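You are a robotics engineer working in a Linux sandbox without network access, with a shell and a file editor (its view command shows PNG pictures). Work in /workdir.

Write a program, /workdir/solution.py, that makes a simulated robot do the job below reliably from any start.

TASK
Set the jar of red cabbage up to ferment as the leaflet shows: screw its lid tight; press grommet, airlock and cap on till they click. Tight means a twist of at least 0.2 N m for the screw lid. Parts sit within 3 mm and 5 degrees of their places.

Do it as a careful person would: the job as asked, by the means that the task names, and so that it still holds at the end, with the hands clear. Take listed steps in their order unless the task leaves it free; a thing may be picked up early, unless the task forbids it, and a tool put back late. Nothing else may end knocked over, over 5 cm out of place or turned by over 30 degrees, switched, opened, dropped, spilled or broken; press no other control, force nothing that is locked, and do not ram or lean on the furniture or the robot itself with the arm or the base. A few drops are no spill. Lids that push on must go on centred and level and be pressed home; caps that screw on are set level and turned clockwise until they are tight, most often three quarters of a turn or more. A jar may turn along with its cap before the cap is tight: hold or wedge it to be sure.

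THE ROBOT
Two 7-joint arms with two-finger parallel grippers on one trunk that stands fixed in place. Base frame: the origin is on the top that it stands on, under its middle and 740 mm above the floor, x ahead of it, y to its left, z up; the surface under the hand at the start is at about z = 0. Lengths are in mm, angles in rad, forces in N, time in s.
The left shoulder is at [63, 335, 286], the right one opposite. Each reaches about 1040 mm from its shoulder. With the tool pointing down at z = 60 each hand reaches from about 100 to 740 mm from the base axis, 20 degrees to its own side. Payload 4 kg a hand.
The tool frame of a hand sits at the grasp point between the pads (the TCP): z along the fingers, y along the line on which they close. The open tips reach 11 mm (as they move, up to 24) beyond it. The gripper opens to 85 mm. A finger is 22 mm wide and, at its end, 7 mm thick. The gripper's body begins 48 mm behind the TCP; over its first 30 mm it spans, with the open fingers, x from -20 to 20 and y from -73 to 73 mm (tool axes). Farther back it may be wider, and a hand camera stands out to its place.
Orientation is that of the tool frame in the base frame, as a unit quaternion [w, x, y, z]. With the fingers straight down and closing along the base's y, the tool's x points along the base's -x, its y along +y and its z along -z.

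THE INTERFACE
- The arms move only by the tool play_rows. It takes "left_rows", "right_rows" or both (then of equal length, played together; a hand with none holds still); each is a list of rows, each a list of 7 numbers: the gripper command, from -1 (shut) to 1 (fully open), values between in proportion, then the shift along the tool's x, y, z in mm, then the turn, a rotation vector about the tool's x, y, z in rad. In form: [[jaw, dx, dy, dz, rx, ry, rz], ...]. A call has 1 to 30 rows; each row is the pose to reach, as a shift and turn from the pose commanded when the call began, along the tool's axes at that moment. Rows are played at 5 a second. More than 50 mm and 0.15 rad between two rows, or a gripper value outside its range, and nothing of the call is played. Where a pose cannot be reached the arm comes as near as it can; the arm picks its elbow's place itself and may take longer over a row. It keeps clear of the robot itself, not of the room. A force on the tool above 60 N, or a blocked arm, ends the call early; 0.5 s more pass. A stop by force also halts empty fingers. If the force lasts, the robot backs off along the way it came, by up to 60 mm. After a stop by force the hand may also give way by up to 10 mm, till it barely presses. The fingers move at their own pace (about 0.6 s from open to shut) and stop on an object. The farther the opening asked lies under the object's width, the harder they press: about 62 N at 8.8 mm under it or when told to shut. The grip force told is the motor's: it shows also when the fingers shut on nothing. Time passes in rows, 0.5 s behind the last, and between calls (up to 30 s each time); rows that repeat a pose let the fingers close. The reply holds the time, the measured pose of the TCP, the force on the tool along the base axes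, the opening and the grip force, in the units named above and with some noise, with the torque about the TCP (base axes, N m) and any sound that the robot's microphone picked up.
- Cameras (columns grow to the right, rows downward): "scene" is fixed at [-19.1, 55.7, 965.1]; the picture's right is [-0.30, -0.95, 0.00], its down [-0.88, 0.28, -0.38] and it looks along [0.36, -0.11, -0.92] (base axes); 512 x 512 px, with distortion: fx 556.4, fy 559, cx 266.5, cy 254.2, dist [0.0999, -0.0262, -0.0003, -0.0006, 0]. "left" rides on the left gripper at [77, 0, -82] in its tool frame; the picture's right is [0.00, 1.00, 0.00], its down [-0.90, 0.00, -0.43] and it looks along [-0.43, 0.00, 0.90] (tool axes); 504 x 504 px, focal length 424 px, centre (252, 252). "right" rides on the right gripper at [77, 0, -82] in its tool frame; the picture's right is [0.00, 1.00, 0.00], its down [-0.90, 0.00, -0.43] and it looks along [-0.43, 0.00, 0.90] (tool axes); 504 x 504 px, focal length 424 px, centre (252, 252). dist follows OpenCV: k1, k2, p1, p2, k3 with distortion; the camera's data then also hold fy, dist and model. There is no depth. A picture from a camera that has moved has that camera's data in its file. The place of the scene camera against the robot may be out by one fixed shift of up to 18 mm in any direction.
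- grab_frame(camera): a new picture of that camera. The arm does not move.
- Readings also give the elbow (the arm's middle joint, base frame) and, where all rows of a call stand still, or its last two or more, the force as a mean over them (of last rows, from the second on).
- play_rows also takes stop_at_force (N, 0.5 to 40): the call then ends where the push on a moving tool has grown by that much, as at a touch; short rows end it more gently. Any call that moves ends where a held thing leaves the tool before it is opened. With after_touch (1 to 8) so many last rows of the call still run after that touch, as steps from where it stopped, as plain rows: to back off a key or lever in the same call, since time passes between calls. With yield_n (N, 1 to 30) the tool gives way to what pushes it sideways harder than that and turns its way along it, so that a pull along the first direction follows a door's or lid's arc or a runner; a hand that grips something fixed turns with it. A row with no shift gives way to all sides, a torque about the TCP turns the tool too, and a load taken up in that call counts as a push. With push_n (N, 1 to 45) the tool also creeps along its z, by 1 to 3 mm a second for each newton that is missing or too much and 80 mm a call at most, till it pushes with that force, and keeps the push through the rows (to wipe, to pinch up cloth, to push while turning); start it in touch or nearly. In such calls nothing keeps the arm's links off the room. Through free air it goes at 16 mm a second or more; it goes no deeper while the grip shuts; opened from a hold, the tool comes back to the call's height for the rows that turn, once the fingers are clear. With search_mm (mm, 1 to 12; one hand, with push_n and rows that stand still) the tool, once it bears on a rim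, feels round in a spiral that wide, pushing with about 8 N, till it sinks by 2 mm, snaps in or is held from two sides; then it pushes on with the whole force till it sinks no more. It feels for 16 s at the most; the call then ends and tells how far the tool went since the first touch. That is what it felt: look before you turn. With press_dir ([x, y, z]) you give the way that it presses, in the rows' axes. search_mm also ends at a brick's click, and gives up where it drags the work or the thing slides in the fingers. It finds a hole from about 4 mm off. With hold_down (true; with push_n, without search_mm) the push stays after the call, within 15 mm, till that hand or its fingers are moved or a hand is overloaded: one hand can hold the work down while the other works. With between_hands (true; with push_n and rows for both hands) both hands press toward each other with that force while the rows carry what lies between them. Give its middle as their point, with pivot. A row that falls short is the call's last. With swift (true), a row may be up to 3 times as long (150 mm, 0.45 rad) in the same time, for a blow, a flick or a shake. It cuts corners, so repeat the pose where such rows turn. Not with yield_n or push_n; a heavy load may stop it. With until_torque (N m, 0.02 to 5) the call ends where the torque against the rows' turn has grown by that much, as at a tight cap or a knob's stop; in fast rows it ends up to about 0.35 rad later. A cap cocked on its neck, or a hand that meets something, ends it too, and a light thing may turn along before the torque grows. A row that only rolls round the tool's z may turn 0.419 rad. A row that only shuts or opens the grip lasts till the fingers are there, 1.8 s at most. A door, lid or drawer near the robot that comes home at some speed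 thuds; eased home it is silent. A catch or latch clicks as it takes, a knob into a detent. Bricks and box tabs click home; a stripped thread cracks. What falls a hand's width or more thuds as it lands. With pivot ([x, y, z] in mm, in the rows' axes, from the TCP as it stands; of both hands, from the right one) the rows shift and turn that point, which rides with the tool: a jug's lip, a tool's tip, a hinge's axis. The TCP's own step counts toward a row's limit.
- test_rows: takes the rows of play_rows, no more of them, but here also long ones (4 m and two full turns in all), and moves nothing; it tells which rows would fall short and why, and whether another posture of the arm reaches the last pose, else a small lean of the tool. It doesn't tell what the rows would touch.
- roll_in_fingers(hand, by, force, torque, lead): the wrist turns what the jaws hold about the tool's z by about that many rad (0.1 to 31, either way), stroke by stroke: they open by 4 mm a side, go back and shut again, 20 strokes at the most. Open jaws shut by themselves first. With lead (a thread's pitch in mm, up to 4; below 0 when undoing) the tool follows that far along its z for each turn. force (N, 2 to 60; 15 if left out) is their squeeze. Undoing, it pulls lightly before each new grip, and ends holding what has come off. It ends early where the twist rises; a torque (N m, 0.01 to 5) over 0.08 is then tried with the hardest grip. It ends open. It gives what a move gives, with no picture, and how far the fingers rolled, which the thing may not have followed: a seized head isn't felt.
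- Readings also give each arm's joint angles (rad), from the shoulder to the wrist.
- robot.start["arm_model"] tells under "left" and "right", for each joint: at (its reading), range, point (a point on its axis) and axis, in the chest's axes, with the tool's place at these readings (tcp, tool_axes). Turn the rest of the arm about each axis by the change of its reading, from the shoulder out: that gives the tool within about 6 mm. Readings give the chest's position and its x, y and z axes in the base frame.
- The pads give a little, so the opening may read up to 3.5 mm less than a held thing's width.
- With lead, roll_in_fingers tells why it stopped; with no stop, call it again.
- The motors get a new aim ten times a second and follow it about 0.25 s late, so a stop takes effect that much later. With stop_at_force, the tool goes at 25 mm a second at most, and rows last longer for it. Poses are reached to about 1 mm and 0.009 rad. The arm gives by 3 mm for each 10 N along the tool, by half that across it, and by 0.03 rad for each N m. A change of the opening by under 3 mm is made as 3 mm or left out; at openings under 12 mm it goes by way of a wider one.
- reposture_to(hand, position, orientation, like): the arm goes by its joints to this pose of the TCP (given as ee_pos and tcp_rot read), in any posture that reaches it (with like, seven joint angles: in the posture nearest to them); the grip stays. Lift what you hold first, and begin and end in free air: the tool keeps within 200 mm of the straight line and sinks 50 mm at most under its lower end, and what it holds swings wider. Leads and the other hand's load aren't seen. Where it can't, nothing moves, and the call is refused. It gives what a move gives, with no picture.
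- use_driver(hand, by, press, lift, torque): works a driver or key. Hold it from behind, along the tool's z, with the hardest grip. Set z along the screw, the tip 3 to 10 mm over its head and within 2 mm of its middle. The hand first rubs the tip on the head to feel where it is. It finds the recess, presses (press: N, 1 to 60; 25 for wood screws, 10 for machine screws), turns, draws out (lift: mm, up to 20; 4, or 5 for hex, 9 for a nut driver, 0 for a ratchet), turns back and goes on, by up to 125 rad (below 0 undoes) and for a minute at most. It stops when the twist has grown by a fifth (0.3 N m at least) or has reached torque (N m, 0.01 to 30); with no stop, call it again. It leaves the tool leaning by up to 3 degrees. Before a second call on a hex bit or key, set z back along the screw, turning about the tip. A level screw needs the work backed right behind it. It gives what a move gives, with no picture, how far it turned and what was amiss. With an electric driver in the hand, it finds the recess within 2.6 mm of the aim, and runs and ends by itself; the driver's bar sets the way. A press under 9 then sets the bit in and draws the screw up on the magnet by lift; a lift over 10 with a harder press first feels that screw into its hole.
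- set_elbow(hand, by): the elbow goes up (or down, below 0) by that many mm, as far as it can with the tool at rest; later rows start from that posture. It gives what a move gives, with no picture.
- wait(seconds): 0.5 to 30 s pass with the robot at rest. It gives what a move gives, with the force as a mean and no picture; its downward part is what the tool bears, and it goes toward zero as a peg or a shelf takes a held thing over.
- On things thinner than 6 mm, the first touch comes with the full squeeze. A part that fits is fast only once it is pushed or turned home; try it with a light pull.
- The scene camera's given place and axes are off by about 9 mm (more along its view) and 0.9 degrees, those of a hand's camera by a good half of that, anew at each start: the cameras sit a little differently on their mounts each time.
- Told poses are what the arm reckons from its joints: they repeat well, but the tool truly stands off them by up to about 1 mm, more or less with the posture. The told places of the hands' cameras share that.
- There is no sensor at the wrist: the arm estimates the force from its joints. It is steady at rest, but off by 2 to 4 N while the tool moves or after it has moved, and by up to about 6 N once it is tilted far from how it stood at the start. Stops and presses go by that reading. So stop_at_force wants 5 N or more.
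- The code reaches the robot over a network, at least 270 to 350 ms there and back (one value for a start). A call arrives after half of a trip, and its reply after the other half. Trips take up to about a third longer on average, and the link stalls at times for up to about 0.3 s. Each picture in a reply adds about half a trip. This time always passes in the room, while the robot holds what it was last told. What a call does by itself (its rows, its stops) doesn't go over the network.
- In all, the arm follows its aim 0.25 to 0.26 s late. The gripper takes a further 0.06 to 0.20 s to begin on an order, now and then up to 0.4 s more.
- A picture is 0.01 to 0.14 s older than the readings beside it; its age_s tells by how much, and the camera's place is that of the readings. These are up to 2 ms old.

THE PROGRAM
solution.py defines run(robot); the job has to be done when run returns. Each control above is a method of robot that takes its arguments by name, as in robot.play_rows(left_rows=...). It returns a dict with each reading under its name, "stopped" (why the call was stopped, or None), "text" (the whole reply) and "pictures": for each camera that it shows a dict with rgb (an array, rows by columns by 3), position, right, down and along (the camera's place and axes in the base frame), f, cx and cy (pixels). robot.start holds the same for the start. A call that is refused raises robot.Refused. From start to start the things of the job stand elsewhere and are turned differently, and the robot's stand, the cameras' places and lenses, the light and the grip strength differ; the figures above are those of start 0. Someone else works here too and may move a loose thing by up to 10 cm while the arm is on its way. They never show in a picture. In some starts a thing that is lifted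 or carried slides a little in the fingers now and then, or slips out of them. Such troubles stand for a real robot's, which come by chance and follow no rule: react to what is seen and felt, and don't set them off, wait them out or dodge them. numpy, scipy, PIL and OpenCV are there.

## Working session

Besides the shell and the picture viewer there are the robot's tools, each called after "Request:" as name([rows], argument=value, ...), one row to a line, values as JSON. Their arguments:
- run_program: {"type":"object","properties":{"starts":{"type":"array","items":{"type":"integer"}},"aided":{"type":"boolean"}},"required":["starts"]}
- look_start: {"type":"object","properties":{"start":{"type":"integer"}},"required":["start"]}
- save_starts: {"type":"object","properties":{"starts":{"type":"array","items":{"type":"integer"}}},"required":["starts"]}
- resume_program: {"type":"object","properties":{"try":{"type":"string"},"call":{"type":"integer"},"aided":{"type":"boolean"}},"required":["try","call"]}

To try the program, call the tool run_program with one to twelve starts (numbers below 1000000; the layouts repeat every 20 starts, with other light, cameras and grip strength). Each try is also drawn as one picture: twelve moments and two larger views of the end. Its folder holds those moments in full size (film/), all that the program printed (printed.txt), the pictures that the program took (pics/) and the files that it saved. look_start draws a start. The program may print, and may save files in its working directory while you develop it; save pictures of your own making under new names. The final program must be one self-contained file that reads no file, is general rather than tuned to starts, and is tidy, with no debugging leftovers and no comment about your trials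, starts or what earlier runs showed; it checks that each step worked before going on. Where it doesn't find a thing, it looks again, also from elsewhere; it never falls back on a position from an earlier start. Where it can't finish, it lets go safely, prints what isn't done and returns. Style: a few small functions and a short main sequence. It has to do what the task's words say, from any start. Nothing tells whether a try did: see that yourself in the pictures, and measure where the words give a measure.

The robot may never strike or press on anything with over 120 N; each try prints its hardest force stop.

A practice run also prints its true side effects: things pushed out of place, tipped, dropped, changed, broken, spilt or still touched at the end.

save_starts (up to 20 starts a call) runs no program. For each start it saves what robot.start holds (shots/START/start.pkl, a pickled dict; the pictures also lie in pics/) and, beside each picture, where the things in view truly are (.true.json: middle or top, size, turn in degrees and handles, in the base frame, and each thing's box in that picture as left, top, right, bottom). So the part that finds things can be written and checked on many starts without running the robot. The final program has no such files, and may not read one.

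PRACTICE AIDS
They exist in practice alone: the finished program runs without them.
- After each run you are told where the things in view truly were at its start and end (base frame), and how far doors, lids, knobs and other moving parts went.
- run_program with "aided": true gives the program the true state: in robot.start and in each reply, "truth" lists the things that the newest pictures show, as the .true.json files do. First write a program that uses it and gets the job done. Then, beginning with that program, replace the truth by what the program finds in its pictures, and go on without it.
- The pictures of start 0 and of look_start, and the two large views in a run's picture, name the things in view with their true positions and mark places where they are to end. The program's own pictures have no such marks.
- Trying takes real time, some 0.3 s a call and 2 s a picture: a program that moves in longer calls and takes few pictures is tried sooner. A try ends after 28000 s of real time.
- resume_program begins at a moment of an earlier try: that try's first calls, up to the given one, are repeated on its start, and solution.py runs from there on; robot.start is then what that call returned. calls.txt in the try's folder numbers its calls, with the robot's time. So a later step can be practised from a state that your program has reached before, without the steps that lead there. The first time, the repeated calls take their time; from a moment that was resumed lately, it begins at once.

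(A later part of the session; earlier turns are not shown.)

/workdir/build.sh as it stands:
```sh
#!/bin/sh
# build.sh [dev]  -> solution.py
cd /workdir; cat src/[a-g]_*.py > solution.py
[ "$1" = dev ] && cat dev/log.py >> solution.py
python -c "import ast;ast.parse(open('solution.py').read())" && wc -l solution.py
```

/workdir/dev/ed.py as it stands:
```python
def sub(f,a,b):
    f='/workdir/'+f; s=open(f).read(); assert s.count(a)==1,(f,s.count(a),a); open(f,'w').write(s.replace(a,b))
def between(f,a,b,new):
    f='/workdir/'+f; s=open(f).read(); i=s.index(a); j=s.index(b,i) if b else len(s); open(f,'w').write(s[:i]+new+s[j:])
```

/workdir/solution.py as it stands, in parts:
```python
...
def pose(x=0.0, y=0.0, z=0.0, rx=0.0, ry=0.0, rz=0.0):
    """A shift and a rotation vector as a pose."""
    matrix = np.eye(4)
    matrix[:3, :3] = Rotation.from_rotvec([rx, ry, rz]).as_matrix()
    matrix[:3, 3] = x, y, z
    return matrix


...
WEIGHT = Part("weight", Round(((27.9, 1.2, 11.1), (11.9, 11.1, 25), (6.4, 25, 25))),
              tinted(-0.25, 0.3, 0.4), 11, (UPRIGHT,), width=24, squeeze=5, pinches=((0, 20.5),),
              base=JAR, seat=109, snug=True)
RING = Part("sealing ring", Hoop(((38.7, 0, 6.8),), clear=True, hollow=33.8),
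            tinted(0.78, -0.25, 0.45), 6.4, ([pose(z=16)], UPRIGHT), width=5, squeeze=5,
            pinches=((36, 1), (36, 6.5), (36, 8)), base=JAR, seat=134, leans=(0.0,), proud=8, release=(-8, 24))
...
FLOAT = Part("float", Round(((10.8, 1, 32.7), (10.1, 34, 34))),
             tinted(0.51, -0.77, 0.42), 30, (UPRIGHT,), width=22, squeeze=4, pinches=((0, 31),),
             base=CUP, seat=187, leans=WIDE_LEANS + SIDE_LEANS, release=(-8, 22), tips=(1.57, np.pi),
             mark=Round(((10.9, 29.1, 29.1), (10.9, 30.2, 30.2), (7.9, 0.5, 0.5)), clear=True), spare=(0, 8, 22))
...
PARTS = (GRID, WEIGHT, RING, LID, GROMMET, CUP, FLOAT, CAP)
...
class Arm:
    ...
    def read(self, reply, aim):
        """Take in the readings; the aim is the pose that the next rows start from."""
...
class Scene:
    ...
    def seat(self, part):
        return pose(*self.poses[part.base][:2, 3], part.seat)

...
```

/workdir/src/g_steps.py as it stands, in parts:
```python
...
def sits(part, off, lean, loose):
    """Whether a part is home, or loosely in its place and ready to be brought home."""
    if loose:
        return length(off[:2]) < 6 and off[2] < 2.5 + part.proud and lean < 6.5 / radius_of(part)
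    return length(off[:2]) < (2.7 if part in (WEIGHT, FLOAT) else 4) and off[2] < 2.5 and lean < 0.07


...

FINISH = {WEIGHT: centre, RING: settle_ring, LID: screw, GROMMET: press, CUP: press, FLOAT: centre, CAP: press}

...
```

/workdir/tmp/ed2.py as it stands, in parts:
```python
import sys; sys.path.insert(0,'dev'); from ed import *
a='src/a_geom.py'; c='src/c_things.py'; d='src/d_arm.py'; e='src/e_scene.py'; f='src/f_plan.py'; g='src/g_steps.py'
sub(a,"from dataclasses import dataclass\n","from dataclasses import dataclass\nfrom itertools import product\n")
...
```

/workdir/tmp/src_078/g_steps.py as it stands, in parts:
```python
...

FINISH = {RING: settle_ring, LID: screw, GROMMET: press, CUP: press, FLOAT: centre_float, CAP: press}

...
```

```bash
cd /workdir && cat src/c_things.py src/d_arm.py
```

```text
# ---------------------------------------------------------------- the things

def tinted(red, blue, within):
    """Likeness to a hue, given as the logs of red and of blue over green."""
    return lambda shades: np.maximum(0, 1 - np.hypot(shades[..., 0] - shades[..., 1] - red,
                                                     shades[..., 2] - shades[..., 1] - blue) / within)


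def standing_out(level, by):
    """How far a level from 0 to 255 lies over its surroundings, as a share of by."""
    level = np.uint8(np.clip(level, 0, 255))
    return np.clip((np.float32(level) - cv2.medianBlur(level, 121)) / by, 0, 1)


def white(shades):
    return standing_out(45 * shades.min(2), 12)


def milky(shades):
    return (white(shades) + standing_out(128 + 200 * (shades[..., 2] - shades[..., 1]), 30)) / 2


def black(shades):
    return tinted(0.03, -0.03, 0.35)(shades) * np.clip((4.9 - shades.max(2)) / 0.8, 0, 1)


def not_green(shades):
    return 4 * np.clip(shades[..., 0] - shades[..., 1], -0.25, 0.08)


def turned(attitude, yaws=YAWS):
    return [pose(rz=yaw) @ attitude for yaw in yaws]


@dataclass(frozen=True, eq=False)
class Thing:
    name: str
    shape: object
    colour: object
    face: float                 # height, in its own frame, at which it is widest
    attitudes: tuple            # lists of the ways it may lie
    seat: float = 0.0           # its height over the table once home
    tips: tuple = ()            # angles at which it may come to rest after a fall
    mark: Round = None          # a detail that tells its ends apart


@dataclass(frozen=True, eq=False, kw_only=True)
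class Part(Thing):
    width: float                # where it is gripped
    squeeze: float              # how far under that width the fingers are asked
    pinches: tuple              # points (y, z) at which to grip it, the best first
    base: Thing                 # what it is centred on
    leans: tuple = (0.0, -0.25, 0.25)
    bite: float = 6.0           # how far the fingertips reach beyond a pinch
    spare: tuple = None         # y, z and width of a grip that only serves to hand it over
    proud: float = 0.0          # how much higher it may rest before it is brought home
    release: tuple = (-8, 3)    # heights over its seat: the least that it is lowered to, the most that it is let go at
    snug: bool = False          # whether it may have to be felt into place
    press: float = None         # opening of the fingers that press it home


UPRIGHT = [pose()]
LEAFLET = Thing("leaflet", Edged(rectangle((0, 0), (134, 265), 210),
                                 (((76, 0, 128), (0, 0.468, 0), (10, 210, 148.5)),
                                  ((129, 0, 101), (0, 0.468, 0), (70, 210, 148.5)),
                                  ((100, 0, 10), (0, 0, 0), (100, 213, 12)))),
                not_green, 2, (turned(pose(), np.linspace(-0.3, 0.3, 13)),))
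REST = Thing("drying rest", Edged(rectangle((-160, 8), (30, 8), 45) + rectangle((-20, 34), (20, 34), 45), (
    ((-65, 0, 4), (0, 0, 0), (95, 45, 4)), ((0, 0, 17), (0, 0, 0), (20, 45, 17)),
    ((-111, 22, 8), (0, 0, 0), (46, 4, 8)), ((-111, -22, 8), (0, 0, 0), (46, 4, 8)))),
    tinted(0.33, -0.33, 0.45), 8, (turned(pose()),))
JAR = Thing("jar", Round(((57.7, 86, 86), (55.5, 83.5, 83.5), (39, 106, 106), (36.2, 103, 103),
                          (38.8, 132.5, 132.5), (33.8, 138.7, 138.7), (31.2, 139, 139)), clear=True,
                         bulk=((58, 0, 88), (50, 88, 98), (40, 98, 140))),
            tinted(0.4, 0.2, 0.5), 85, (UPRIGHT,))
JAR_RIM = 140.0
WIDE_LEANS = (0.0, -0.25, 0.25, -0.5, 0.5)
SIDE_LEANS = (1.0, 1.25, 0.8, 1.57, -0.8, -1.0, -1.25, -1.57)
SPARE_LEANS = (np.pi, 1.57, -1.57, 2.85, -2.85, 1.85, -1.85)
GRID = Part("press grid", Round(((28.9, 0, 3.6), (23.9, 3.6, 3.6), (5.9, 3.6, 28.5), (3.6, 31, 31)), hollow=23),
            white, 3.8, (UPRIGHT,), width=12, squeeze=4, pinches=((0, 19),), base=JAR, seat=105)
WEIGHT = Part("weight", Round(((27.9, 1.2, 11.1), (11.9, 11.1, 25), (6.4, 25, 25))),
              tinted(-0.25, 0.3, 0.4), 11, (UPRIGHT,), width=24, squeeze=5, pinches=((0, 20.5),),
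              base=JAR, seat=109, snug=True)
RING = Part("sealing ring", Hoop(((38.7, 0, 6.8),), clear=True, hollow=33.8),
            tinted(0.78, -0.25, 0.45), 6.4, ([pose(z=16)], UPRIGHT), width=5, squeeze=5,
            pinches=((36, 1), (36, 6.5), (36, 8)), base=JAR, seat=134, leans=(0.0,), proud=8, release=(-8, 24))
LID = Part("screw lid", Round(((42.1, 0, 24.1), (20, 24.1, 44), (8.3, 44, 44))),
           tinted(-0.43, -0.31, 0.36), 24, (UPRIGHT,), width=40, squeeze=10, pinches=((0, 34),),
           base=RING, seat=120, proud=7, release=(11.5, 13.3), snug=True,
           tips=(np.pi,), mark=Round(((39, 0, 0),), clear=True), spare=(40.6, 9, 3))
GROMMET = Part("grommet", Round(((12.8, 8, 18), (5.1, 17, 17)), bulk=((12.8, 7, 16.9),)),
               black, 17, ([pose(z=27)],), width=26, squeeze=8, pinches=((0, 15.5),),
               base=LID, seat=157, leans=(0.0, -0.25, 0.25, *SIDE_LEANS), proud=3, release=(-8, 4.2), snug=True,
               press=0, tips=(0, 0.96, 1.57, np.pi), mark=Round(((8, 0.5, 7),)), spare=(0, -0.5, 16))
CUP = Part("airlock cup", Round(((18, 23.5, 71), (14.8, 71, 71), (17, 21.5, 21.5), (4.4, 1.4, 21))),
           milky, 47, tuple(turned(pose(-47, 0, 18, ry=np.pi / 2), yaws) for yaws in np.split(YAWS, 2)),
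           width=36, squeeze=4, pinches=((0, 42), (0, 52), (0, 24)), bite=9,
           base=LID, seat=154.5, leans=SIDE_LEANS, proud=5, release=(-8, 6), snug=True, press=22,
           tips=(np.pi,), mark=Round(((4.4, 1.4, 21),)), spare=(0, 8, 9))
FLOAT = Part("float", Round(((10.8, 1, 32.7), (10.1, 34, 34))),
             tinted(0.51, -0.77, 0.42), 30, (UPRIGHT,), width=22, squeeze=4, pinches=((0, 31),),
             base=CUP, seat=187, leans=WIDE_LEANS + SIDE_LEANS, release=(-8, 22), tips=(1.57, np.pi),
             mark=Round(((10.9, 29.1, 29.1), (10.9, 30.2, 30.2), (7.9, 0.5, 0.5)), clear=True), spare=(0, 8, 22))
CAP = Part("airlock cap", Round(((21.6, 1, 13.5), (20, 15, 15))),
           tinted(0.17, -0.9, 0.7), 13, (UPRIGHT,), width=43, squeeze=4, pinches=((0, 10),),
           base=CUP, seat=214.5, leans=WIDE_LEANS, proud=5, release=(-8, 4.8), snug=True, press=12,
           tips=(np.pi,), mark=Round(((18.2, 0, 0),), clear=True), spare=(0, 4, 43))
PARTS = (GRID, WEIGHT, RING, LID, GROMMET, CUP, FLOAT, CAP)

POLE = Solid(pose(-75, 0, 405, ry=-0.25), 20, 310)
ROBOT_SOLIDS = [POLE, Solid(pose(z=42), 54, 43), Solid(pose(-5, 0, 56), 85, 28, 56),
                Solid(pose(60, 330, 170), 52, 170), Solid(pose(60, -330, 170), 52, 170)]


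# ---------------------------------------------------------------- the arms

UPPER_ARM, FOREARM, WRIST_TO_TCP = 420.8, 314.4, 309.5
JOINT_LIMITS = np.array([3.05, 2.2, 3.05, 2.53, 3.05, 2.04, 3.05])
TRAVEL_HEIGHT = 340.0


class Arm:
    """One arm, its gripper and its camera."""

    def __init__(self, robot, side, sounds):
        self.robot, self.side, self.sounds = robot, side, sounds
        self.sign = 1 if side == "left" else -1
        self.shoulder = np.array([60.0, 330.0 * self.sign, 285.8])
        self.opening = 85.0         # as last asked
        self.hold = None            # how it last gripped a part
        self.load = None            # pose of the held part in the tool's frame
        self.source = None          # pose of the tool where it took that part
        self.mount = None           # pose of the camera in the tool's frame
        self.read(robot.start, np.eye(4))

    def read(self, reply, aim):
        """Take in the readings; the aim is the pose that the next rows start from."""
        place, quat, self.force, self.torque, self.width, self.squeeze = (
            np.array(reply[f"{self.side}_{key}"], float) for key in
            ("ee_pos", "tcp_rot", "contact_force", "ft_torque", "gripper_width", "grasp_force"))
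        self.pose = pose(*place, *Rotation.from_quat(np.roll(quat, -1)).as_rotvec())
        self.sounds.update(sound for sound in ("snap", "pop") if sound in str(reply.get("heard")))
        lag = step_of(inverse(aim) @ self.pose)
        self.aim = self.pose if reply.get("stopped") or length(lag[:3]) > 2.5 or length(lag[3:]) > 0.02 else aim

    def holds(self):
        return self.squeeze > 2.5 and self.width > 2

    def posture(self, tool):
        """Joint angles, elbow up, for a pose of the tool, and the least margin to a limit or to the pole."""
        reach = apply(tool, -WRIST_TO_TCP * UP) - self.shoulder
        bend = (reach @ reach - UPPER_ARM ** 2 - FOREARM ** 2) / (2 * UPPER_ARM * FOREARM)
        elbow = np.arccos(np.clip(bend, -1, 1))
        lift = np.arctan2(length(reach[:2]), reach[2]) - np.arctan2(
            FOREARM * np.sin(elbow), UPPER_ARM + FOREARM * np.cos(elbow))
        wrist = pose(ry=-lift - elbow) @ pose(rz=-azimuth(reach)) @ tool
        joints = np.array([-azimuth(reach), lift, 0, elbow, azimuth(wrist[:, 2]), np.arccos(wrist[2, 2]),
                           np.arctan2(-wrist[2, 1], wrist[2, 0])])
        joints[::2] *= self.sign
        forearm = np.linspace(apply(pose(rz=azimuth(reach)) @ pose(ry=lift), UPPER_ARM * UP), reach, 12)
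        off_pole = POLE.distance(self.shoulder + forearm).min() / 100 - 0.5
        return joints, min(*(JOINT_LIMITS - np.abs(joints)), elbow - 0.25, joints[5] - 0.25, off_pole)

    def tool_at(self, joints):
        yaw, lift, _, elbow, twist, bend, roll = joints * self.sign ** np.arange(1, 8)
        return (pose(*self.shoulder, rz=-yaw) @ pose(ry=lift) @ pose(z=UPPER_ARM, ry=elbow)
                @ pose(z=FOREARM, rz=twist) @ pose(ry=bend) @ pose(z=WRIST_TO_TCP, rz=roll + np.pi))

    def above(self, tool):
        """The pose at travelling height over a pose, drawn in where it would be out of reach."""
        high = raised(tool, max(0.0, TRAVEL_HEIGHT - tool[2, 3]))
        reach = apply(high, -WRIST_TO_TCP * UP) - self.shoulder
        high[:2, 3] -= reach[:2] * max(0.0, 1 - np.sqrt(700 ** 2 - reach[2] ** 2) / length(reach[:2]))
        return high

    def outward(self, place, by=0.0):
        """Fingers down at a place, with the camera on the side away from the shoulder and then turned on."""
        return pointing(place, azimuth(place - self.shoulder) + by)

    def play(self, steps, **options):
        """Play rows of a shift and a turn in the tool's axes, at the opening last asked; gives why it stopped."""
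        rows = [[self.opening / 42.5 - 1, *map(float, step)] for step in steps]
        reply = self.robot.play_rows(**{f"{self.side}_rows": rows}, **options)
        self.read(reply, self.aim @ pose(*steps[-1]))
        return reply["stopped"]

    def bear_down(self, force):
        self.play(np.zeros((8, 6)), push_n=force)
        self.aim = self.pose

    def grip(self, opening):
        self.opening = opening
        self.play(np.zeros((4, 6)))

    def glide(self, target, **options):
        """Go straight to a pose through free air, easing in and out."""
        for _ in range(3):
            step = step_of(inverse(self.aim) @ target)
            count = 2 + int(max(length(step[:3]) / 28, length(step[3:]) / 0.08))
            stop = self.play(np.outer(np.r_[1 - np.cos(np.linspace(0, np.pi, count + 1)[1:]), 2] / 2, step), **options)
            if length(self.force) > 25 or stop and "left the tool" not in stop:
                raise Trouble("the hand met something")
            if length((self.aim - target)[:3, 3]) < 0.3:
                return
        raise Trouble("the arm fell short")

    def lower(self, height, slack, force=6):
        """Go slowly down to a height or to a touch, twice if that comes more than slack too soon; gives the rest."""
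        for _ in range(2):
            step = np.r_[(height - self.aim[2, 3]) * self.aim[2, :3], 0, 0, 0]
            self.play(np.linspace(0, step, 2 + min(29, int(length(step) / 3)))[1:], stop_at_force=force)
            if self.pose[2, 3] < height + slack:
                break
        return self.pose[2, 3] - height

    def rise(self, by):
        """Ease off what the hand bears on and go straight up."""
        self.play(np.outer(np.linspace(0.1, 1, 10) ** 2, np.r_[by * self.aim[2, :3], 0, 0, 0]))

    def reach(self, by, **options):
        """Go straight along the fingers."""
        self.play(np.linspace(0, (0, 0, by, 0, 0, 0), 21)[1:], **options)

    def swing(self, target, splits=3):
        """Go up to travelling height and by the joints to a pose there, in halves if that is refused."""
        if self.pose[2, 3] < TRAVEL_HEIGHT - 5:
            self.glide(self.above(self.aim))
        quat = np.roll(Rotation.from_matrix(target[:3, :3]).as_quat(), 1)
        try:
            reply = self.robot.reposture_to(hand=self.side, position=target[:3, 3].tolist(),
                                            orientation=quat.tolist(), like=self.posture(target)[0].tolist())
        except self.robot.Refused:
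            if not splits:
                raise
            for stop in self.above(self.tool_at((self.posture(self.aim)[0] + self.posture(target)[0]) / 2)), target:
                self.swing(stop, splits - 1)
        else:
            self.read(reply, target)
            if reply["stopped"]:
                raise Trouble("the swing was cut short")

    def park(self):
        place = np.array([60.0, 640.0 * self.sign, 380.0])
        if length(self.pose[:3, 3] - place) > 10:
            self.swing(self.outward(place))

    def look(self):
        return View(self, self.robot.grab_frame(camera=self.side)["pictures"][self.side])
```

```bash
cd /workdir && cat src/e_scene.py; cat dev/log.py | head -150; cat tmp/offs.py
```

```text
# ---------------------------------------------------------------- keeping track

SEEN = 0.22                     # least share of a thing's outline that counts as seeing it
NEAR, WIDE = lattice(-60, 600, 504), lattice(-90, 660, 750)
LOOKOUTS = (290, 130, NEAR), (220, 60, NEAR), (360, 200, NEAR), (200, 520, WIDE)   # ahead, aside, the area searched


def top_of(thing):
    return max(high for _, _, high in thing.shape.cylinders)


def radius_of(thing):
    return thing.shape.cylinders[0][0]


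def middle(thing, where):
    """Level axes at a thing's middle."""
    return pose(*apply(where, thing.face * UP))


def sliding(thing, where, by):
    """The spread of a thing that can only slide and turn on its support."""
    turns = isinstance(thing.shape, Edged) or tilt(where) > 0.5
    return by, by, 0, 0, 0, turns * by / (100 if isinstance(thing.shape, Edged) else 40)


def coloured(thing, where, views, hiders):
    """Whether a part's colour shows just inside its rim."""
    if thing not in PARTS:
        return True
    radius, _, high = thing.shape.cylinders[0]
    points = apply(where, (radius - 2.4) * np.column_stack([np.cos(YAWS), np.sin(YAWS), 0 * YAWS]) + high * UP)
    tints = np.hstack([view.tints(thing.colour, points, hiders) for view in views])
    return tints.sum() > 0.12 * len(tints)


def match(thing, where, by, views, hiders, rounds=12):
    """Slide a thing by some mm till its outline fits; the score counts only if its colour is there too."""
    where, score = fit(thing.shape, where, middle(thing, where), sliding(thing, where, by), views, hiders, rounds)
    return where, score * coloured(thing, where, views, hiders)


def weigh(thing, where, by, views, hiders):
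    """Like match, but the thing's mark counts for much, either way, wherever it should show."""
    where, score = match(thing, where, by, views, hiders, 9)
    if thing.mark and score > 0:
        _, shown = fit(thing.mark, where, middle(thing, where), sliding(thing, where, 0.4), views,
                       hiders + thing.shape.solids(where)[:1], 6)
        score += 1.5 * (min(shown, score) - 0.4 * score) * (shown != 0)
    return where, score


def fallen(thing):
    """Lists of the ways a thing may lie on the table after a fall."""
    for angle in thing.tips:
        tipped = pose(ry=angle) @ pose(z=-thing.face)
        lowest = min(apply(tipped, np.array([radius, 0, z]))[2] for shape in (thing.shape, thing.mark) if shape
                     for radius, *ends in shape.cylinders for z in ends)
        for yaws in np.split(YAWS, 8) if tilt(tipped) > 0.1 else [[0.0]]:
            yield turned(raised(tipped, -lowest), yaws)


def simplest(thing, where, frame, spreads, views, hiders, margin):
    """Fit a thing within a small spread, and within a wide one only if that is better by a margin."""
    small, wide = (fit(thing.shape, where, frame, spread, views, hiders, 15) for spread in spreads)
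    return wide if wide[1] > small[1] + margin else small


class Scene:
    """Where everything was last seen."""

    def __init__(self, robot):
        self.sounds = set()         # of parts clicking in or popping out since the last one was pressed home
        self.arms = [Arm(robot, side, self.sounds) for side in ("left", "right")]
        self.refused = robot.Refused
        self.poses = {}
        self.stack = [JAR]
        self.fast = set()           # parts on the jar that are not to be taken off again
        self.bounds = None          # least and greatest y at which a thing of this job is likely to be
        self.upset = set()          # things that were lost from sight and may have fallen over
        self.misses = []            # things that a close look did not bear out, and where
        self.grips = []             # arms and poses of the tool already tried on the present part

    def solids(self, *but):
        return ROBOT_SOLIDS + [solid for thing, where in self.poses.items() if thing not in but
                               for solid in thing.shape.solids(where)]

    def hiders(self, thing):
        return self.solids(*(self.stack[:self.stack.index(thing)] if thing in self.stack else []), thing)

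    def seat(self, part):
        return pose(*self.poses[part.base][:2, 3], part.seat)

    def top(self):
        return max(thing.seat + top_of(thing) for thing in self.stack)

    def over_jar(self, part):
        return part in self.poses and JAR in self.poses and length((self.poses[part] - self.poses[JAR])[:2, 3]) < 15

    def add(self, part):
        """Take a part to be on the jar, until a look says otherwise."""
        self.poses[part] = self.seat(part)
        self.stack.append(part)

    def put(self, thing, where):
        """Note a thing's pose; what is on the jar moves as one."""
        self.poses[thing] = where
        for other in self.stack * (thing in self.stack):
            self.poses[other] = pose(*where[:2, 3], other.seat)

    def lose(self, thing):
        """Forget where a thing is, so that it is searched for."""
        for lost in self.stack if thing in self.stack else [thing]:
            self.poses.pop(lost, None)
        self.upset.add(thing)

    def doubt(self, thing):
        """Forget where a thing is, and think less of that place from now on."""
        self.misses.append((thing, self.poses[thing]))
        self.lose(thing)

    def refit(self, thing, view, by):
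        """Find a thing within some mm of its last place."""
        where, score = match(thing, self.poses[thing], by, [view], self.hiders(thing))
        if score < SEEN:
            self.doubt(thing)
            raise Trouble(f"the {thing.name} is not where it was")
        self.put(thing, where)

    def refine(self, thing, view):
        """Take a closer look into account, if it shows enough of a thing and about agrees with the last."""
        where, score = match(thing, self.poses[thing], 1.5, [view], self.hiders(thing))
        if score > 2 * SEEN and length((where - self.poses[thing])[:3, 3]) < 1.5:
            self.put(thing, where)

    def attitudes(self, thing):
        """Lists of the ways a thing may be standing or lying now."""
        if thing in self.stack:
            return [[pose(z=thing.seat)]]
        return [*thing.attitudes, *(fallen(thing) if thing in self.upset else ())]

    def check_attitude(self, part, view):
        """Make sure from close by which way a part points; its turn round its own axis is kept."""
        now, hiders = self.poses[part], self.hiders(part)
        place = pose(*middle(part, now)[:2, 3])
        ways = [weigh(part, way, 6, [view], hiders) for way in
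                [now] + [place @ way for ways in self.attitudes(part) for way in ways[::2]]]
        where, score = max(ways, key=lambda way: way[1] - 0.05 * (way[0][:3, 2] @ now[:3, 2] < 0.95))
        if score > SEEN:
            self.put(part, where @ pose(rz=step_of(inverse(where) @ now)[5]))
            if where[:3, 2] @ now[:3, 2] < 0.95:
                raise Trouble("it lies another way")

    def search(self, thing, area, views):
        """Look for a thing anywhere in an area; tells whether it was found."""
        hiders, found = self.hiders(thing), []
        for attitudes in self.attitudes(thing):
            for where, contrast in likely_poses(thing, attitudes, area, views, hiders):
                where, score = (match if thing in self.stack else weigh)(thing, where, 5, views, hiders)
                misses = sum(other is thing and length((place - where)[:3, 3]) < 20 for other, place in self.misses)
                astray = thing in self.upset and not self.bounds[0] < where[1, 3] < self.bounds[1]
                if score * 0.6 ** misses > (2 if astray else 0.6) * SEEN:
                    found.append((score * contrast * 0.3 ** misses, where))
        if found:
            _, where = max(found, key=lambda candidate: candidate[0])
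            spread = (3, 3, 5, 0.12, 0.12, 0.05) if thing in PARTS and thing not in self.stack else np.zeros(6)
            self.put(thing, simplest(thing, where, middle(thing, where), (sliding(thing, where, 2), spread), views,
                                     hiders, 0.15)[0])
        return bool(found)

    def other(self, arm):
        return self.arms[self.arms[0] is arm]

    def true_up(self, arm, views):
        """Turn a camera about the pads so that its views agree on where the things are."""
        step, _ = align([(thing.shape, where, view.tool, view, self.hiders(thing)) for view in views if view.arm is arm
                         for thing, where in self.poses.items()], (0, 0, 0, 0.012, 0.012, 0.005), 9)
        arm.mount = inverse(pose(*step)) @ arm.mount

    def search_all(self, area, views, known):
        """Search for all that is not taken as known; the jar is told by the topmost of its wide parts."""
        jar = [thing for thing in (LID, RING, JAR) if thing in self.stack]
        for things in ([LEAFLET], jar, *([thing] for thing in (REST, *PARTS) if thing not in self.stack)):
            any(self.search(thing, area, views) for thing in things if thing not in known)

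    def survey(self, ahead, aside, area, known):
        """Look round with the free hands and find the jar and all that is not yet on it."""
        views, untried = [], [arm for arm in self.arms if arm.mount is None]
        for arm in self.arms:
            if arm.load is None:
                self.other(arm).park()
                arm.grip(85)
                for yaw in np.linspace(-2.6, 2.6, 6):
                    arm.swing(arm.outward(np.array([ahead, aside * arm.sign, TRAVEL_HEIGHT]), yaw))
                    views.append(arm.look())
                if arm in untried:
                    calibrate(arm, views[-6:])
        self.search_all(area, views, known)
        if untried:
            for arm in untried:
                self.true_up(arm, views)
            self.search_all(area, views, known)
            sides = [0, *(where[1, 3] for where in self.poses.values())]
            self.bounds = min(sides) - 120, max(sides) + 200

    def find(self, *things):
        """Look round till the things are found: for everything first, then from elsewhere for what is missing."""
        for count, lookout in enumerate(LOOKOUTS):
            if any(thing not in self.poses for thing in things):
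                self.survey(*lookout, known=set(self.poses) if count else ())
        missing = [thing.name for thing in things if thing not in self.poses]
        if missing:
            doubted, self.misses = self.misses, []      # a place that was passed over deserves another look
            raise (Trouble if doubted else Missing)("not found: " + ", ".join(missing))


# ================================================================ DEV ONLY
import pickle, time, traceback
np.set_printoptions(suppress=True, precision=1, linewidth=200)
_L = open('log.txt', 'w'); _PICS = []; _S = {'T': {}, 'n': 0, 'clock': 0, 'scene': None}
def _log(*a): print('%3d %5.0f' % (_S['n'], _S['clock']), *a, file=_L, flush=True)
_TN={'leaflet':'leaflet','drying rest':'drying rest','jar':'jar of red cabbage','press grid':'press grid','weight':'stoneware weight','sealing ring':'sealing ring','screw lid':'screw lid','grommet':'grommet','airlock cup':'airlock cup','float':'float','airlock cap':'airlock cap'}
_MID={'leaflet':(96.5,0,133),'drying rest':(-65,0,17),'jar':(0,0,70),'press grid':(0,0,15.5),'weight':(0,0,12.5),'sealing ring':(0,0,3.2),'screw lid':(0,0,22),'grommet':(0,0,9),'airlock cup':(0,0,35.5),'float':(0,0,17),'airlock cap':(0,0,7.5)}
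_THINGS = (LEAFLET, JAR, REST) + PARTS
def _err(th, W):
    t = _S['T'].get(_TN[th.name])
    return (apply(W, np.array(_MID[th.name], float)) - t['centre'], 'true', t['centre'], 'tilt', t['tilt']) if t else ('?',)
class _Robot:
    def __init__(s, r): s.r = r; s.start = r.start; s.Refused = r.Refused
    def __getattr__(s, name):
        f = getattr(s.r, name)
        def call(**k):
            _S['n'] += 1
            try: rep = f(**k)
            except s.r.Refused as e:
                _log('  REFUSED', name, str(e)[:200]); raise
            _S['clock'] = rep.get('clock', _S['clock'])
            if name == 'grab_frame':
                t = rep.get('truth') or []
                t = t.get('things', t) if isinstance(t, dict) else t
                _S['T'] = {x['name']: x for x in t if 'centre' in x and not (x['name'] == 'leaflet' and not (abs(x['centre'][1]) < 300 and x['centre'][0] < 600))}
                A = [a for a in _S['scene'].arms if a.side == k['camera']][0]
                p = dict(rep['pictures'][A.side]); p.update(side=A.side, p=A.pose[:3, 3], R=A.pose[:3, :3], w=float(A.width), truth=t, n=_S['n'], load=A.load,
                                                           poses={t.name: w.copy() for t, w in _S['scene'].poses.items()}, stack=[t.name for t in _S['scene'].stack])
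                _PICS.append(p)
            else:
                h = k.get('hand') or ('left' if 'left_rows' in k else 'right')
                o = {a: b for a, b in k.items() if a in ('push_n', 'stop_at_force', 'search_mm')}
                x = {a: b for a, b in rep.items() if not a.startswith(('left', 'right', 'chest')) and a not in ('text', 'clock', 'truth', 'pictures', 'stopped')}
                _log('   .', name[:4], h[0], np.array(rep[h + '_ee_pos']), 'F', np.array(rep[h + '_contact_force']), 'Tz', rep[h + '_ft_torque'][2], 'w', rep[h + '_gripper_width'], 'g%d' % rep[h + '_grasp_force'],
                     'q', np.array(rep[h + '_joint angles'])[[2, 6]], ','.join(a[:4] for a in o), rep.get('heard', ''), (rep['stopped'] or '').split('): ')[-1][:(150 if 'search_mm' in k else 36)])
            _drift(rep)
            return rep
        return call
def _drift(rep):
    t = rep.get('truth') or []; t = t.get('things', t) if isinstance(t, dict) else t
    T = {x['name'].split()[-1]: x['centre'] for x in t if 'centre' in x}
    j = T.get('cabbage'); old = _S.setdefault('D', {})
    for k in ('cabbage', 'grid', 'weight'):
        if j and k in T and np.hypot(T[k][0] - j[0], T[k][1] - j[1]) < 10 and T[k][2] < 124:
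            c = np.array(T[k][:2]); o = old.get(k)
            if o is None or (c != o[0]).any(): _log('DRIFT', k, c - (o[0] if o else c), 'now off', c - j[:2], 'since', o and o[1])
            old[k] = c, _S['n']
_fit = fit
def fit(shape, where, frame, spread, views, hiders, rounds=12):
    r = _fit(shape, where, frame, spread, views, hiders, rounds)
    if rounds == 15: _S['two'] = _S.get('two', '') + '/%d' % (100 * r[1])
    return r
_match = match
def match(thing, where, by, views, hiders, rounds=12):
    r = _match(thing, where, by, views, hiders, rounds); _S.pop('two', '')
    if len(views) > 1: _S['sc'] = _S.get('sc', '') + ' %d' % (100 * r[1])
    elif not _S.get('quiet'): _note([thing], where, None, by, r)
    return r
_ca = Scene.check_attitude
def _c(self, part, view):
    _S['quiet'] = 1
    try: _ca(self, part, view)
    finally: _S['quiet'] = 0; _log('attitude', part.name, np.degrees(np.arccos(np.clip(self.poses[part][2, 2], -1, 1))).round(), 'err', *_err(part, self.poses[part]))
Scene.check_attitude = _c
_pg = plan_grip
def plan_grip(scene, part):
    a, h, t = _pg(scene, part); _log('plan', a.side, 'lean %.2f' % np.arctan2(h.pose[0, 2], -h.pose[2, 2]), 'open', h.opening, 'handicap', h.handicap, 'tool z', t[:3, 2] * 10); return a, h, t
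_simplest = simplest
def simplest(thing, where, frame, spreads, views, hiders, *m):
    _S['two'] = ''
    r = _simplest(thing, where, frame, spreads, views, hiders, *m)
    if len(views) == 1: _note([thing], where, frame, spreads, r)
    _S.pop('two', '')
    return r
def _note(th, where, frame, spread, r):
    if 1:
        _log('fit', 'pic%d' % (len(_PICS) - 1), th[0].name, '%.2f' % r[1] + _S.pop('two', ''), 'moved', (r[0] - where)[:3, 3], 'tilt %.1f' % np.degrees(tilt(r[0])), 'err', *_err(th[0], r[0]))
        _PICS[-1].setdefault('fits', []).append((th[0].name, where, frame, spread, r[0], r[1]))
def _wrap(name, owner=None):
    f = getattr(owner, name) if owner else globals()[name]
    def g(*a, **k):
        _log('>>', name, *[getattr(x, 'name', getattr(x, 'side', '')) for x in a])
        try: r = f(*a, **k)
        except Trouble as e:
            _log('!!', name, e); raise
        if isinstance(r, float): _log('<<', name, '%.1f' % r)
        return r
    if owner: setattr(owner, name, g)
    else: globals()[name] = g
for _n in ('take', 'set_on', 'screw', 'press', 'inspect', 'put_back', 'settle_ring', 'centre', 'hand_over'):
    if _n in globals(): _wrap(_n)
FINISH = {k: globals()[v.__name__] for k, v in FINISH.items()}
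_wrap('survey', Scene)
_search = Scene.search
def _s(self, th, *a):
    r = _search(self, th, *a); W = self.poses.get(th); _log('search', th.name, None if W is None else (apply(W, np.array(_MID[th.name], float)), round(float(np.degrees(tilt(W))))), _S.pop('sc', '')); return r
Scene.search = _s
_init = Scene.__init__
def _i(self, robot): _init(self, robot); _S['scene'] = self
Scene.__init__ = _i
_run = run
def run(robot):
    try: _run(_Robot(robot))
    except Exception: _log(traceback.format_exc()); print(traceback.format_exc()[-600:])
    finally: pickle.dump(_PICS, open('pics.pkl', 'wb'))
# RESUME = number of parts already on the jar when a try is resumed
import os
def _resume(n, skip):
    global PARTS_TODO
    init = Scene.__init__
    def i(self, robot):
        init(self, robot); self.stack = [JAR] + list(PARTS[:n]); self.fast = set(PARTS[3:min(n, skip)])
        for a in self.arms:
            a.opening = min(85.0, float(a.width))
            if a.pose[2, 3] < 280: a.rise(40)
    Scene.__init__ = i
    fp = fit_part
    globals()['fit_part'] = lambda scene, part: None if part in PARTS[:skip] else fp(scene, part)
def _offset(**offs):
    f = aimed
    def g(tool, load, seat):
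        for p in PARTS:
            if abs(seat[2, 3] - p.seat) < 0.01 and p.name.split()[-1] in offs: seat = pose(*offs[p.name.split()[-1]]) @ seat
        return f(tool, load, seat)
    globals()['aimed'] = g
def _upset(*names):
    init = Scene.__init__
    def i(self, robot): init(self, robot); self.upset = {p for p in PARTS if p.name.split()[-1] in names}; self.bounds = (-480, 500)
    Scene.__init__ = i
def _drops(**odds):
    """Practice only: open the fingers during a lift, to exercise the recovery."""
    todo, play, fp = {}, Arm.play, fit_part
    def fit_p(scene, part):
        if 'part' not in _S:
            rng = np.random.default_rng(int(time.time() * 1000) % 10 ** 9 + os.getpid())
            todo.update({p: rng.uniform(10, 70) if rng.random() < 0.65 else rng.uniform(95, 220)
                         for p in PARTS if rng.random() < odds.get(p.name.split()[-1], 0)})
        _S['part'] = part; return fp(scene, part)
    globals()['fit_part'] = fit_p
    def p(self, steps, **o):
        part = _S.get('part')
        if self.load is not None and part in todo and not o:
            zs = np.array([(self.aim @ pose(*s))[2, 3] for s in steps]); h = self.source[2, 3] + todo[part]
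            if zs[-1] > h > self.aim[2, 3]:
                _log('!! TEST DROP', part.name, 'from %.0f up' % todo.pop(part), 'at', self.aim[:2, 3])
                rows = [[min(85, self.width + 8 if z > h else self.opening) / 42.5 - 1, *map(float, s)] for s, z in zip(steps, zs)]
                self.read(self.robot.play_rows(**{self.side + '_rows': rows}), self.aim @ pose(*steps[-1]))
                return play(self, np.zeros((4, 6)))
import sys,glob,pickle,numpy as np,collections
np.set_printoptions(suppress=True,precision=1,linewidth=200)
N={'press grid':'grid','stoneware weight':'weight','sealing ring':'ring','screw lid':'lid','grommet':'grommet','airlock cup':'cup','float':'float','airlock cap':'cap'}
out=collections.defaultdict(list)
for d in sorted(sum((glob.glob(f'/workdir/runs/{r}*') for r in sys.argv[1:]),[])):
    P=pickle.load(open(d+'/pics.pkl','rb')); last={}; 
    for p in P:
        t=p['truth']; t=t.get('things',t) if isinstance(t,dict) else t
        T={x['name']:x for x in t if 'centre' in x}
        ref=T.get('jar of red cabbage')
        if not ref: continue
        for k,n in N.items():
            if k in T and np.hypot(*(np.array(T[k]['centre'])-ref['centre'])[:2])<10 and p['load'] is None:
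                last[n]=(np.array(T[k]['centre'])-[*ref['centre'][:2],0],T[k]['tilt'],d[-12:])
    for n,v in last.items(): out[n].append(v)
for n,v in out.items():
    o=np.array([x[0] for x in v]); r=np.hypot(*o[:,:2].T); i=np.argsort(-r)[:5]
    print('%-8s n%d mean'%(n,len(v)),o.mean(0),'sd',o.std(0),'z',o[:,2].min(),o[:,2].max(),'tilt',max(x[1] for x in v),'worst',[(round(r[k],1),v[k][2][-3:]) for k in i])
```

```bash
cd /workdir && sed -n 150,200p dev/log.py; ls runs | tail -20
```

```text
                return play(self, np.zeros((4, 6)))
        return play(self, steps, **o)
    Arm.play = p
_s0 = Scene.search
def _s1(self, th, *a):
    r = _s0(self, th, *a)
    if th in self.upset:
        for p in _PICS[::-1][:12]:
            t = [x for x in p['truth'] if x['name'] == _TN[th.name] and 'centre' in x]
            if t: _log('   TRUE', th.name, t[0]['centre'], 'tilt', t[0]['tilt']); break
        else: _log('   TRUE', th.name, 'not in view')
    return r
Scene.search = _s1
def _only(n):
    fp = fit_part
    globals()['fit_part'] = lambda scene, part: fp(scene, part) if part in PARTS[:n] else None
085_start228
086_start228
087_start228
088_start172
089_start171
090_start179
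090_start180
090_start181
090_start182
090_start183
090_start184
090_start185
090_start186
090_start187
090_start188
090_start189
090_start190
091_start191
091_start192
091_start193
```

```bash
cd /workdir && for d in runs/0[5-9]*; do [ -f $d/log.txt ] && awk -v d=$d '/>> centre/{f=1;n=0} f&&/push/{print d; c=1} f&&/>> (take|set_on|press)/{f=0}' $d/log.txt; done | sort | uniq -c
```

```text
      1 runs/053_start100
      1 runs/058_start116
      1 runs/067_start156
      1 runs/072_start160
      1 runs/077_start168
      1 runs/090_start184
      1 runs/090_start188
      1 runs/091_start191
     11 runs/091_start193
```

```bash
cd /workdir && for d in 058_start116 067_start156 072_start160 077_start168 090_start184 090_start188; do echo == $d; awk '/>> centre/{f=1} f{print} f&&/>> (take)/{exit}' runs/$d/log.txt | grep -a "fit\|push" | cut -c1-200; done
```

```text
== 058_start116
335   956 fit pic71 airlock cup 0.80 moved [-0.   0.4  0. ] tilt 0.0 err [-0.6 -0.3  0. ] true [302.0, -58.0, 190.0] tilt 0
335   956 fit pic71 float 0.50/50/51 moved [-0.8 -1.9 -0.1] tilt 0.0 err [-1.4 -1.2 -0.1] true [302.0, -59.0, 204.0] tilt 0
338   963    . play r [301.2 -59.5 245.1] F [-2.4  0.7  5.6] Tz 0.21 w 0.0 g42 q [-0.1 -0. ] push  
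344   972 fit pic72 airlock cup 0.78 moved [ 0.1 -0.   0. ] tilt 0.0 err [-0.4 -0.3  0. ] true [302.0, -58.0, 190.0] tilt 0
344   972 fit pic72 float 0.46/46/49 moved [0.4 0.5 0.3] tilt 0.0 err [-1.1 -0.8  0.3] true [303.0, -57.0, 204.0] tilt 0
== 067_start156
290   804 fit pic57 airlock cup 0.85 moved [0.  0.6 0. ] tilt 0.0 err [0.8 0.5 0. ] true [302.0, -61.0, 190.0] tilt 0
290   804 fit pic57 float 0.53/53/55 moved [ 0.4 -2.1 -0.2] tilt 0.0 err [ 0.3 -0.5 -1.2] true [303.0, -62.0, 205.0] tilt 0
293   810    . play r [303.3 -61.3 245.1] F [-1.7 -5.2  4.8] Tz 0.08 w 0.0 g29 q [-0. -0.] push  
299   820 fit pic58 airlock cup 0.83 moved [ 0.2 -0.2  0. ] tilt 0.0 err [ 1.  -0.7  0. ] true [302.0, -60.0, 190.0] tilt 0
299   820 fit pic58 float 0.53/52/54 moved [-0.8 -0.8 -0.2] tilt 0.0 err [ 0.3 -0.5 -1.2] true [302.0, -61.0, 205.0] tilt 0
== 072_start160
428  1260 fit pic101 airlock cup 0.76 moved [0.1 0.4 0. ] tilt 0.0 err [-1.3  0.6  0. ] true [266.0, -104.0, 190.0] tilt 0
428  1260 fit pic101 float 0.61/61/61 moved [-1.9 -1.2  0.1] tilt 0.0 err [-1.2  0.5  0.1] true [264.0, -105.0, 204.0] tilt 0
431  1268    . play l [ 263.7 -104.4  245. ] F [1.3 0.1 4.4] Tz -0.14 w 0.0 g31 q [-0. -0.] push  
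437  1277 fit pic102 airlock cup 0.77 moved [ 0.1 -0.   0. ] tilt 0.0 err [-1.2  0.6  0. ] true [266.0, -104.0, 190.0] tilt 0
437  1277 fit pic102 float 0.59/59/59 moved [-0.3  0.7  0. ] tilt 0.0 err [-0.5  1.3  0. ] true [265.0, -104.0, 204.0] tilt 0
== 077_start168
573  1824 fit pic147 airlock cup 0.70 moved [-1.  -1.1  0. ] tilt 0.0 err [-0.2  0.2  0. ] true [322.0, -74.0, 190.0] tilt 0
573  1824 fit pic147 float 0.57/57/58 moved [0.4 2.8 0.7] tilt 0.0 err [ 0.3  0.1 -0.3] true [322.0, -71.0, 205.0] tilt 0
576  1831    . play l [322.6 -72.4 245.5] F [-0.5  0.9  5. ] Tz -0.04 w 0.0 g37 q [-0. -0.] push  
582  1841 fit pic148 airlock cup 0.70 moved [ 0.3 -0.3  0. ] tilt 0.0 err [ 0.2 -0.1  0. ] true [322.0, -74.0, 190.0] tilt 0
582  1841 fit pic148 float 0.56/55/56 moved [-0.6 -0.1  0.8] tilt 0.0 err [ 0.6 -0.2 -0.2] true [321.0, -74.0, 205.0] tilt 0
== 090_start184
308   789 fit pic57 airlock cup 0.64 moved [0.4 0.2 0. ] tilt 0.0 err [0.5 0.9 0. ] true [297.0, -6.0, 190.0] tilt 0
308   789 fit pic57 float 0.55/54/56 moved [-1.6  1.3  0. ] tilt 0.0 err [-0.   1.2  0. ] true [296.0, -5.0, 204.0] tilt 0
311   796    . play r [296.7  -4.3 245.1] F [-2.6  0.5  4.6] Tz 0.12 w 0.0 g19 q [-0. -0.] push  
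317   805 fit pic58 airlock cup 0.62 moved [-0.1 -0.3  0. ] tilt 0.0 err [0.4 0.6 0. ] true [297.0, -6.0, 190.0] tilt 0
317   805 fit pic58 float 0.49/49/49 moved [-0.2 -0.7  0.1] tilt 0.0 err [ 0.2 -0.1  0.1] true [297.0, -6.0, 204.0] tilt 0
== 090_start188
405  1150 fit pic86 airlock cup 0.74 moved [ 0.4 -0.2  0. ] tilt 0.0 err [-0.3 -0.8  0. ] true [321.0, -73.0, 190.0] tilt 0
405  1150 fit pic86 float 0.53/52/52 moved [-2.1  0.5 -0.1] tilt 0.0 err [-1.4 -1.3 -1.1] true [320.0, -72.0, 205.0] tilt 0
408  1156    . play r [320.1 -73.6 245.4] F [-1.9  0.1  6.5] Tz 0.08 w 0.0 g33 q [-0. -0.] push  
414  1166 fit pic87 airlock cup 0.75 moved [0.  0.2 0. ] tilt 0.0 err [-0.3 -0.6  0. ] true [321.0, -73.0, 190.0] tilt 0
414  1166 fit pic87 float 0.50/50/50 moved [-0.6 -0.1  0.2] tilt 0.0 err [-0.8 -0.7 -0.8] true [321.0, -73.0, 205.0] tilt 0
```

```bash
cd /workdir && python - <<'E'
exec(open('dev/ed.py').read())
sub('src/g_steps.py','FINISH = {WEIGHT: centre, RING:','FINISH = {RING:')
sub('src/g_steps.py','(2.7 if part in (WEIGHT, FLOAT) else 4)','(2.5 if part in (WEIGHT, FLOAT) else 4)')
open('dev/log.py','a').write('''def _offset_once(**offs):
    f, so = aimed, set_on
    def g(tool, load, seat):
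        for p in PARTS:
            if abs(seat[2, 3] - p.seat) < 0.01 and p.name.split()[-1] in offs: seat = pose(*offs[p.name.split()[-1]]) @ seat
        return f(tool, load, seat)
    def s(scene, arm, part):
        so(scene, arm, part); offs.pop(part.name.split()[-1], None)
    globals()['aimed'] = g; globals()['set_on'] = s
''')
E
./build.sh dev && echo "_offset_once(weight=(2.2,1.8)); _only(2)" >> solution.py
```

```text
1531 solution.py
```

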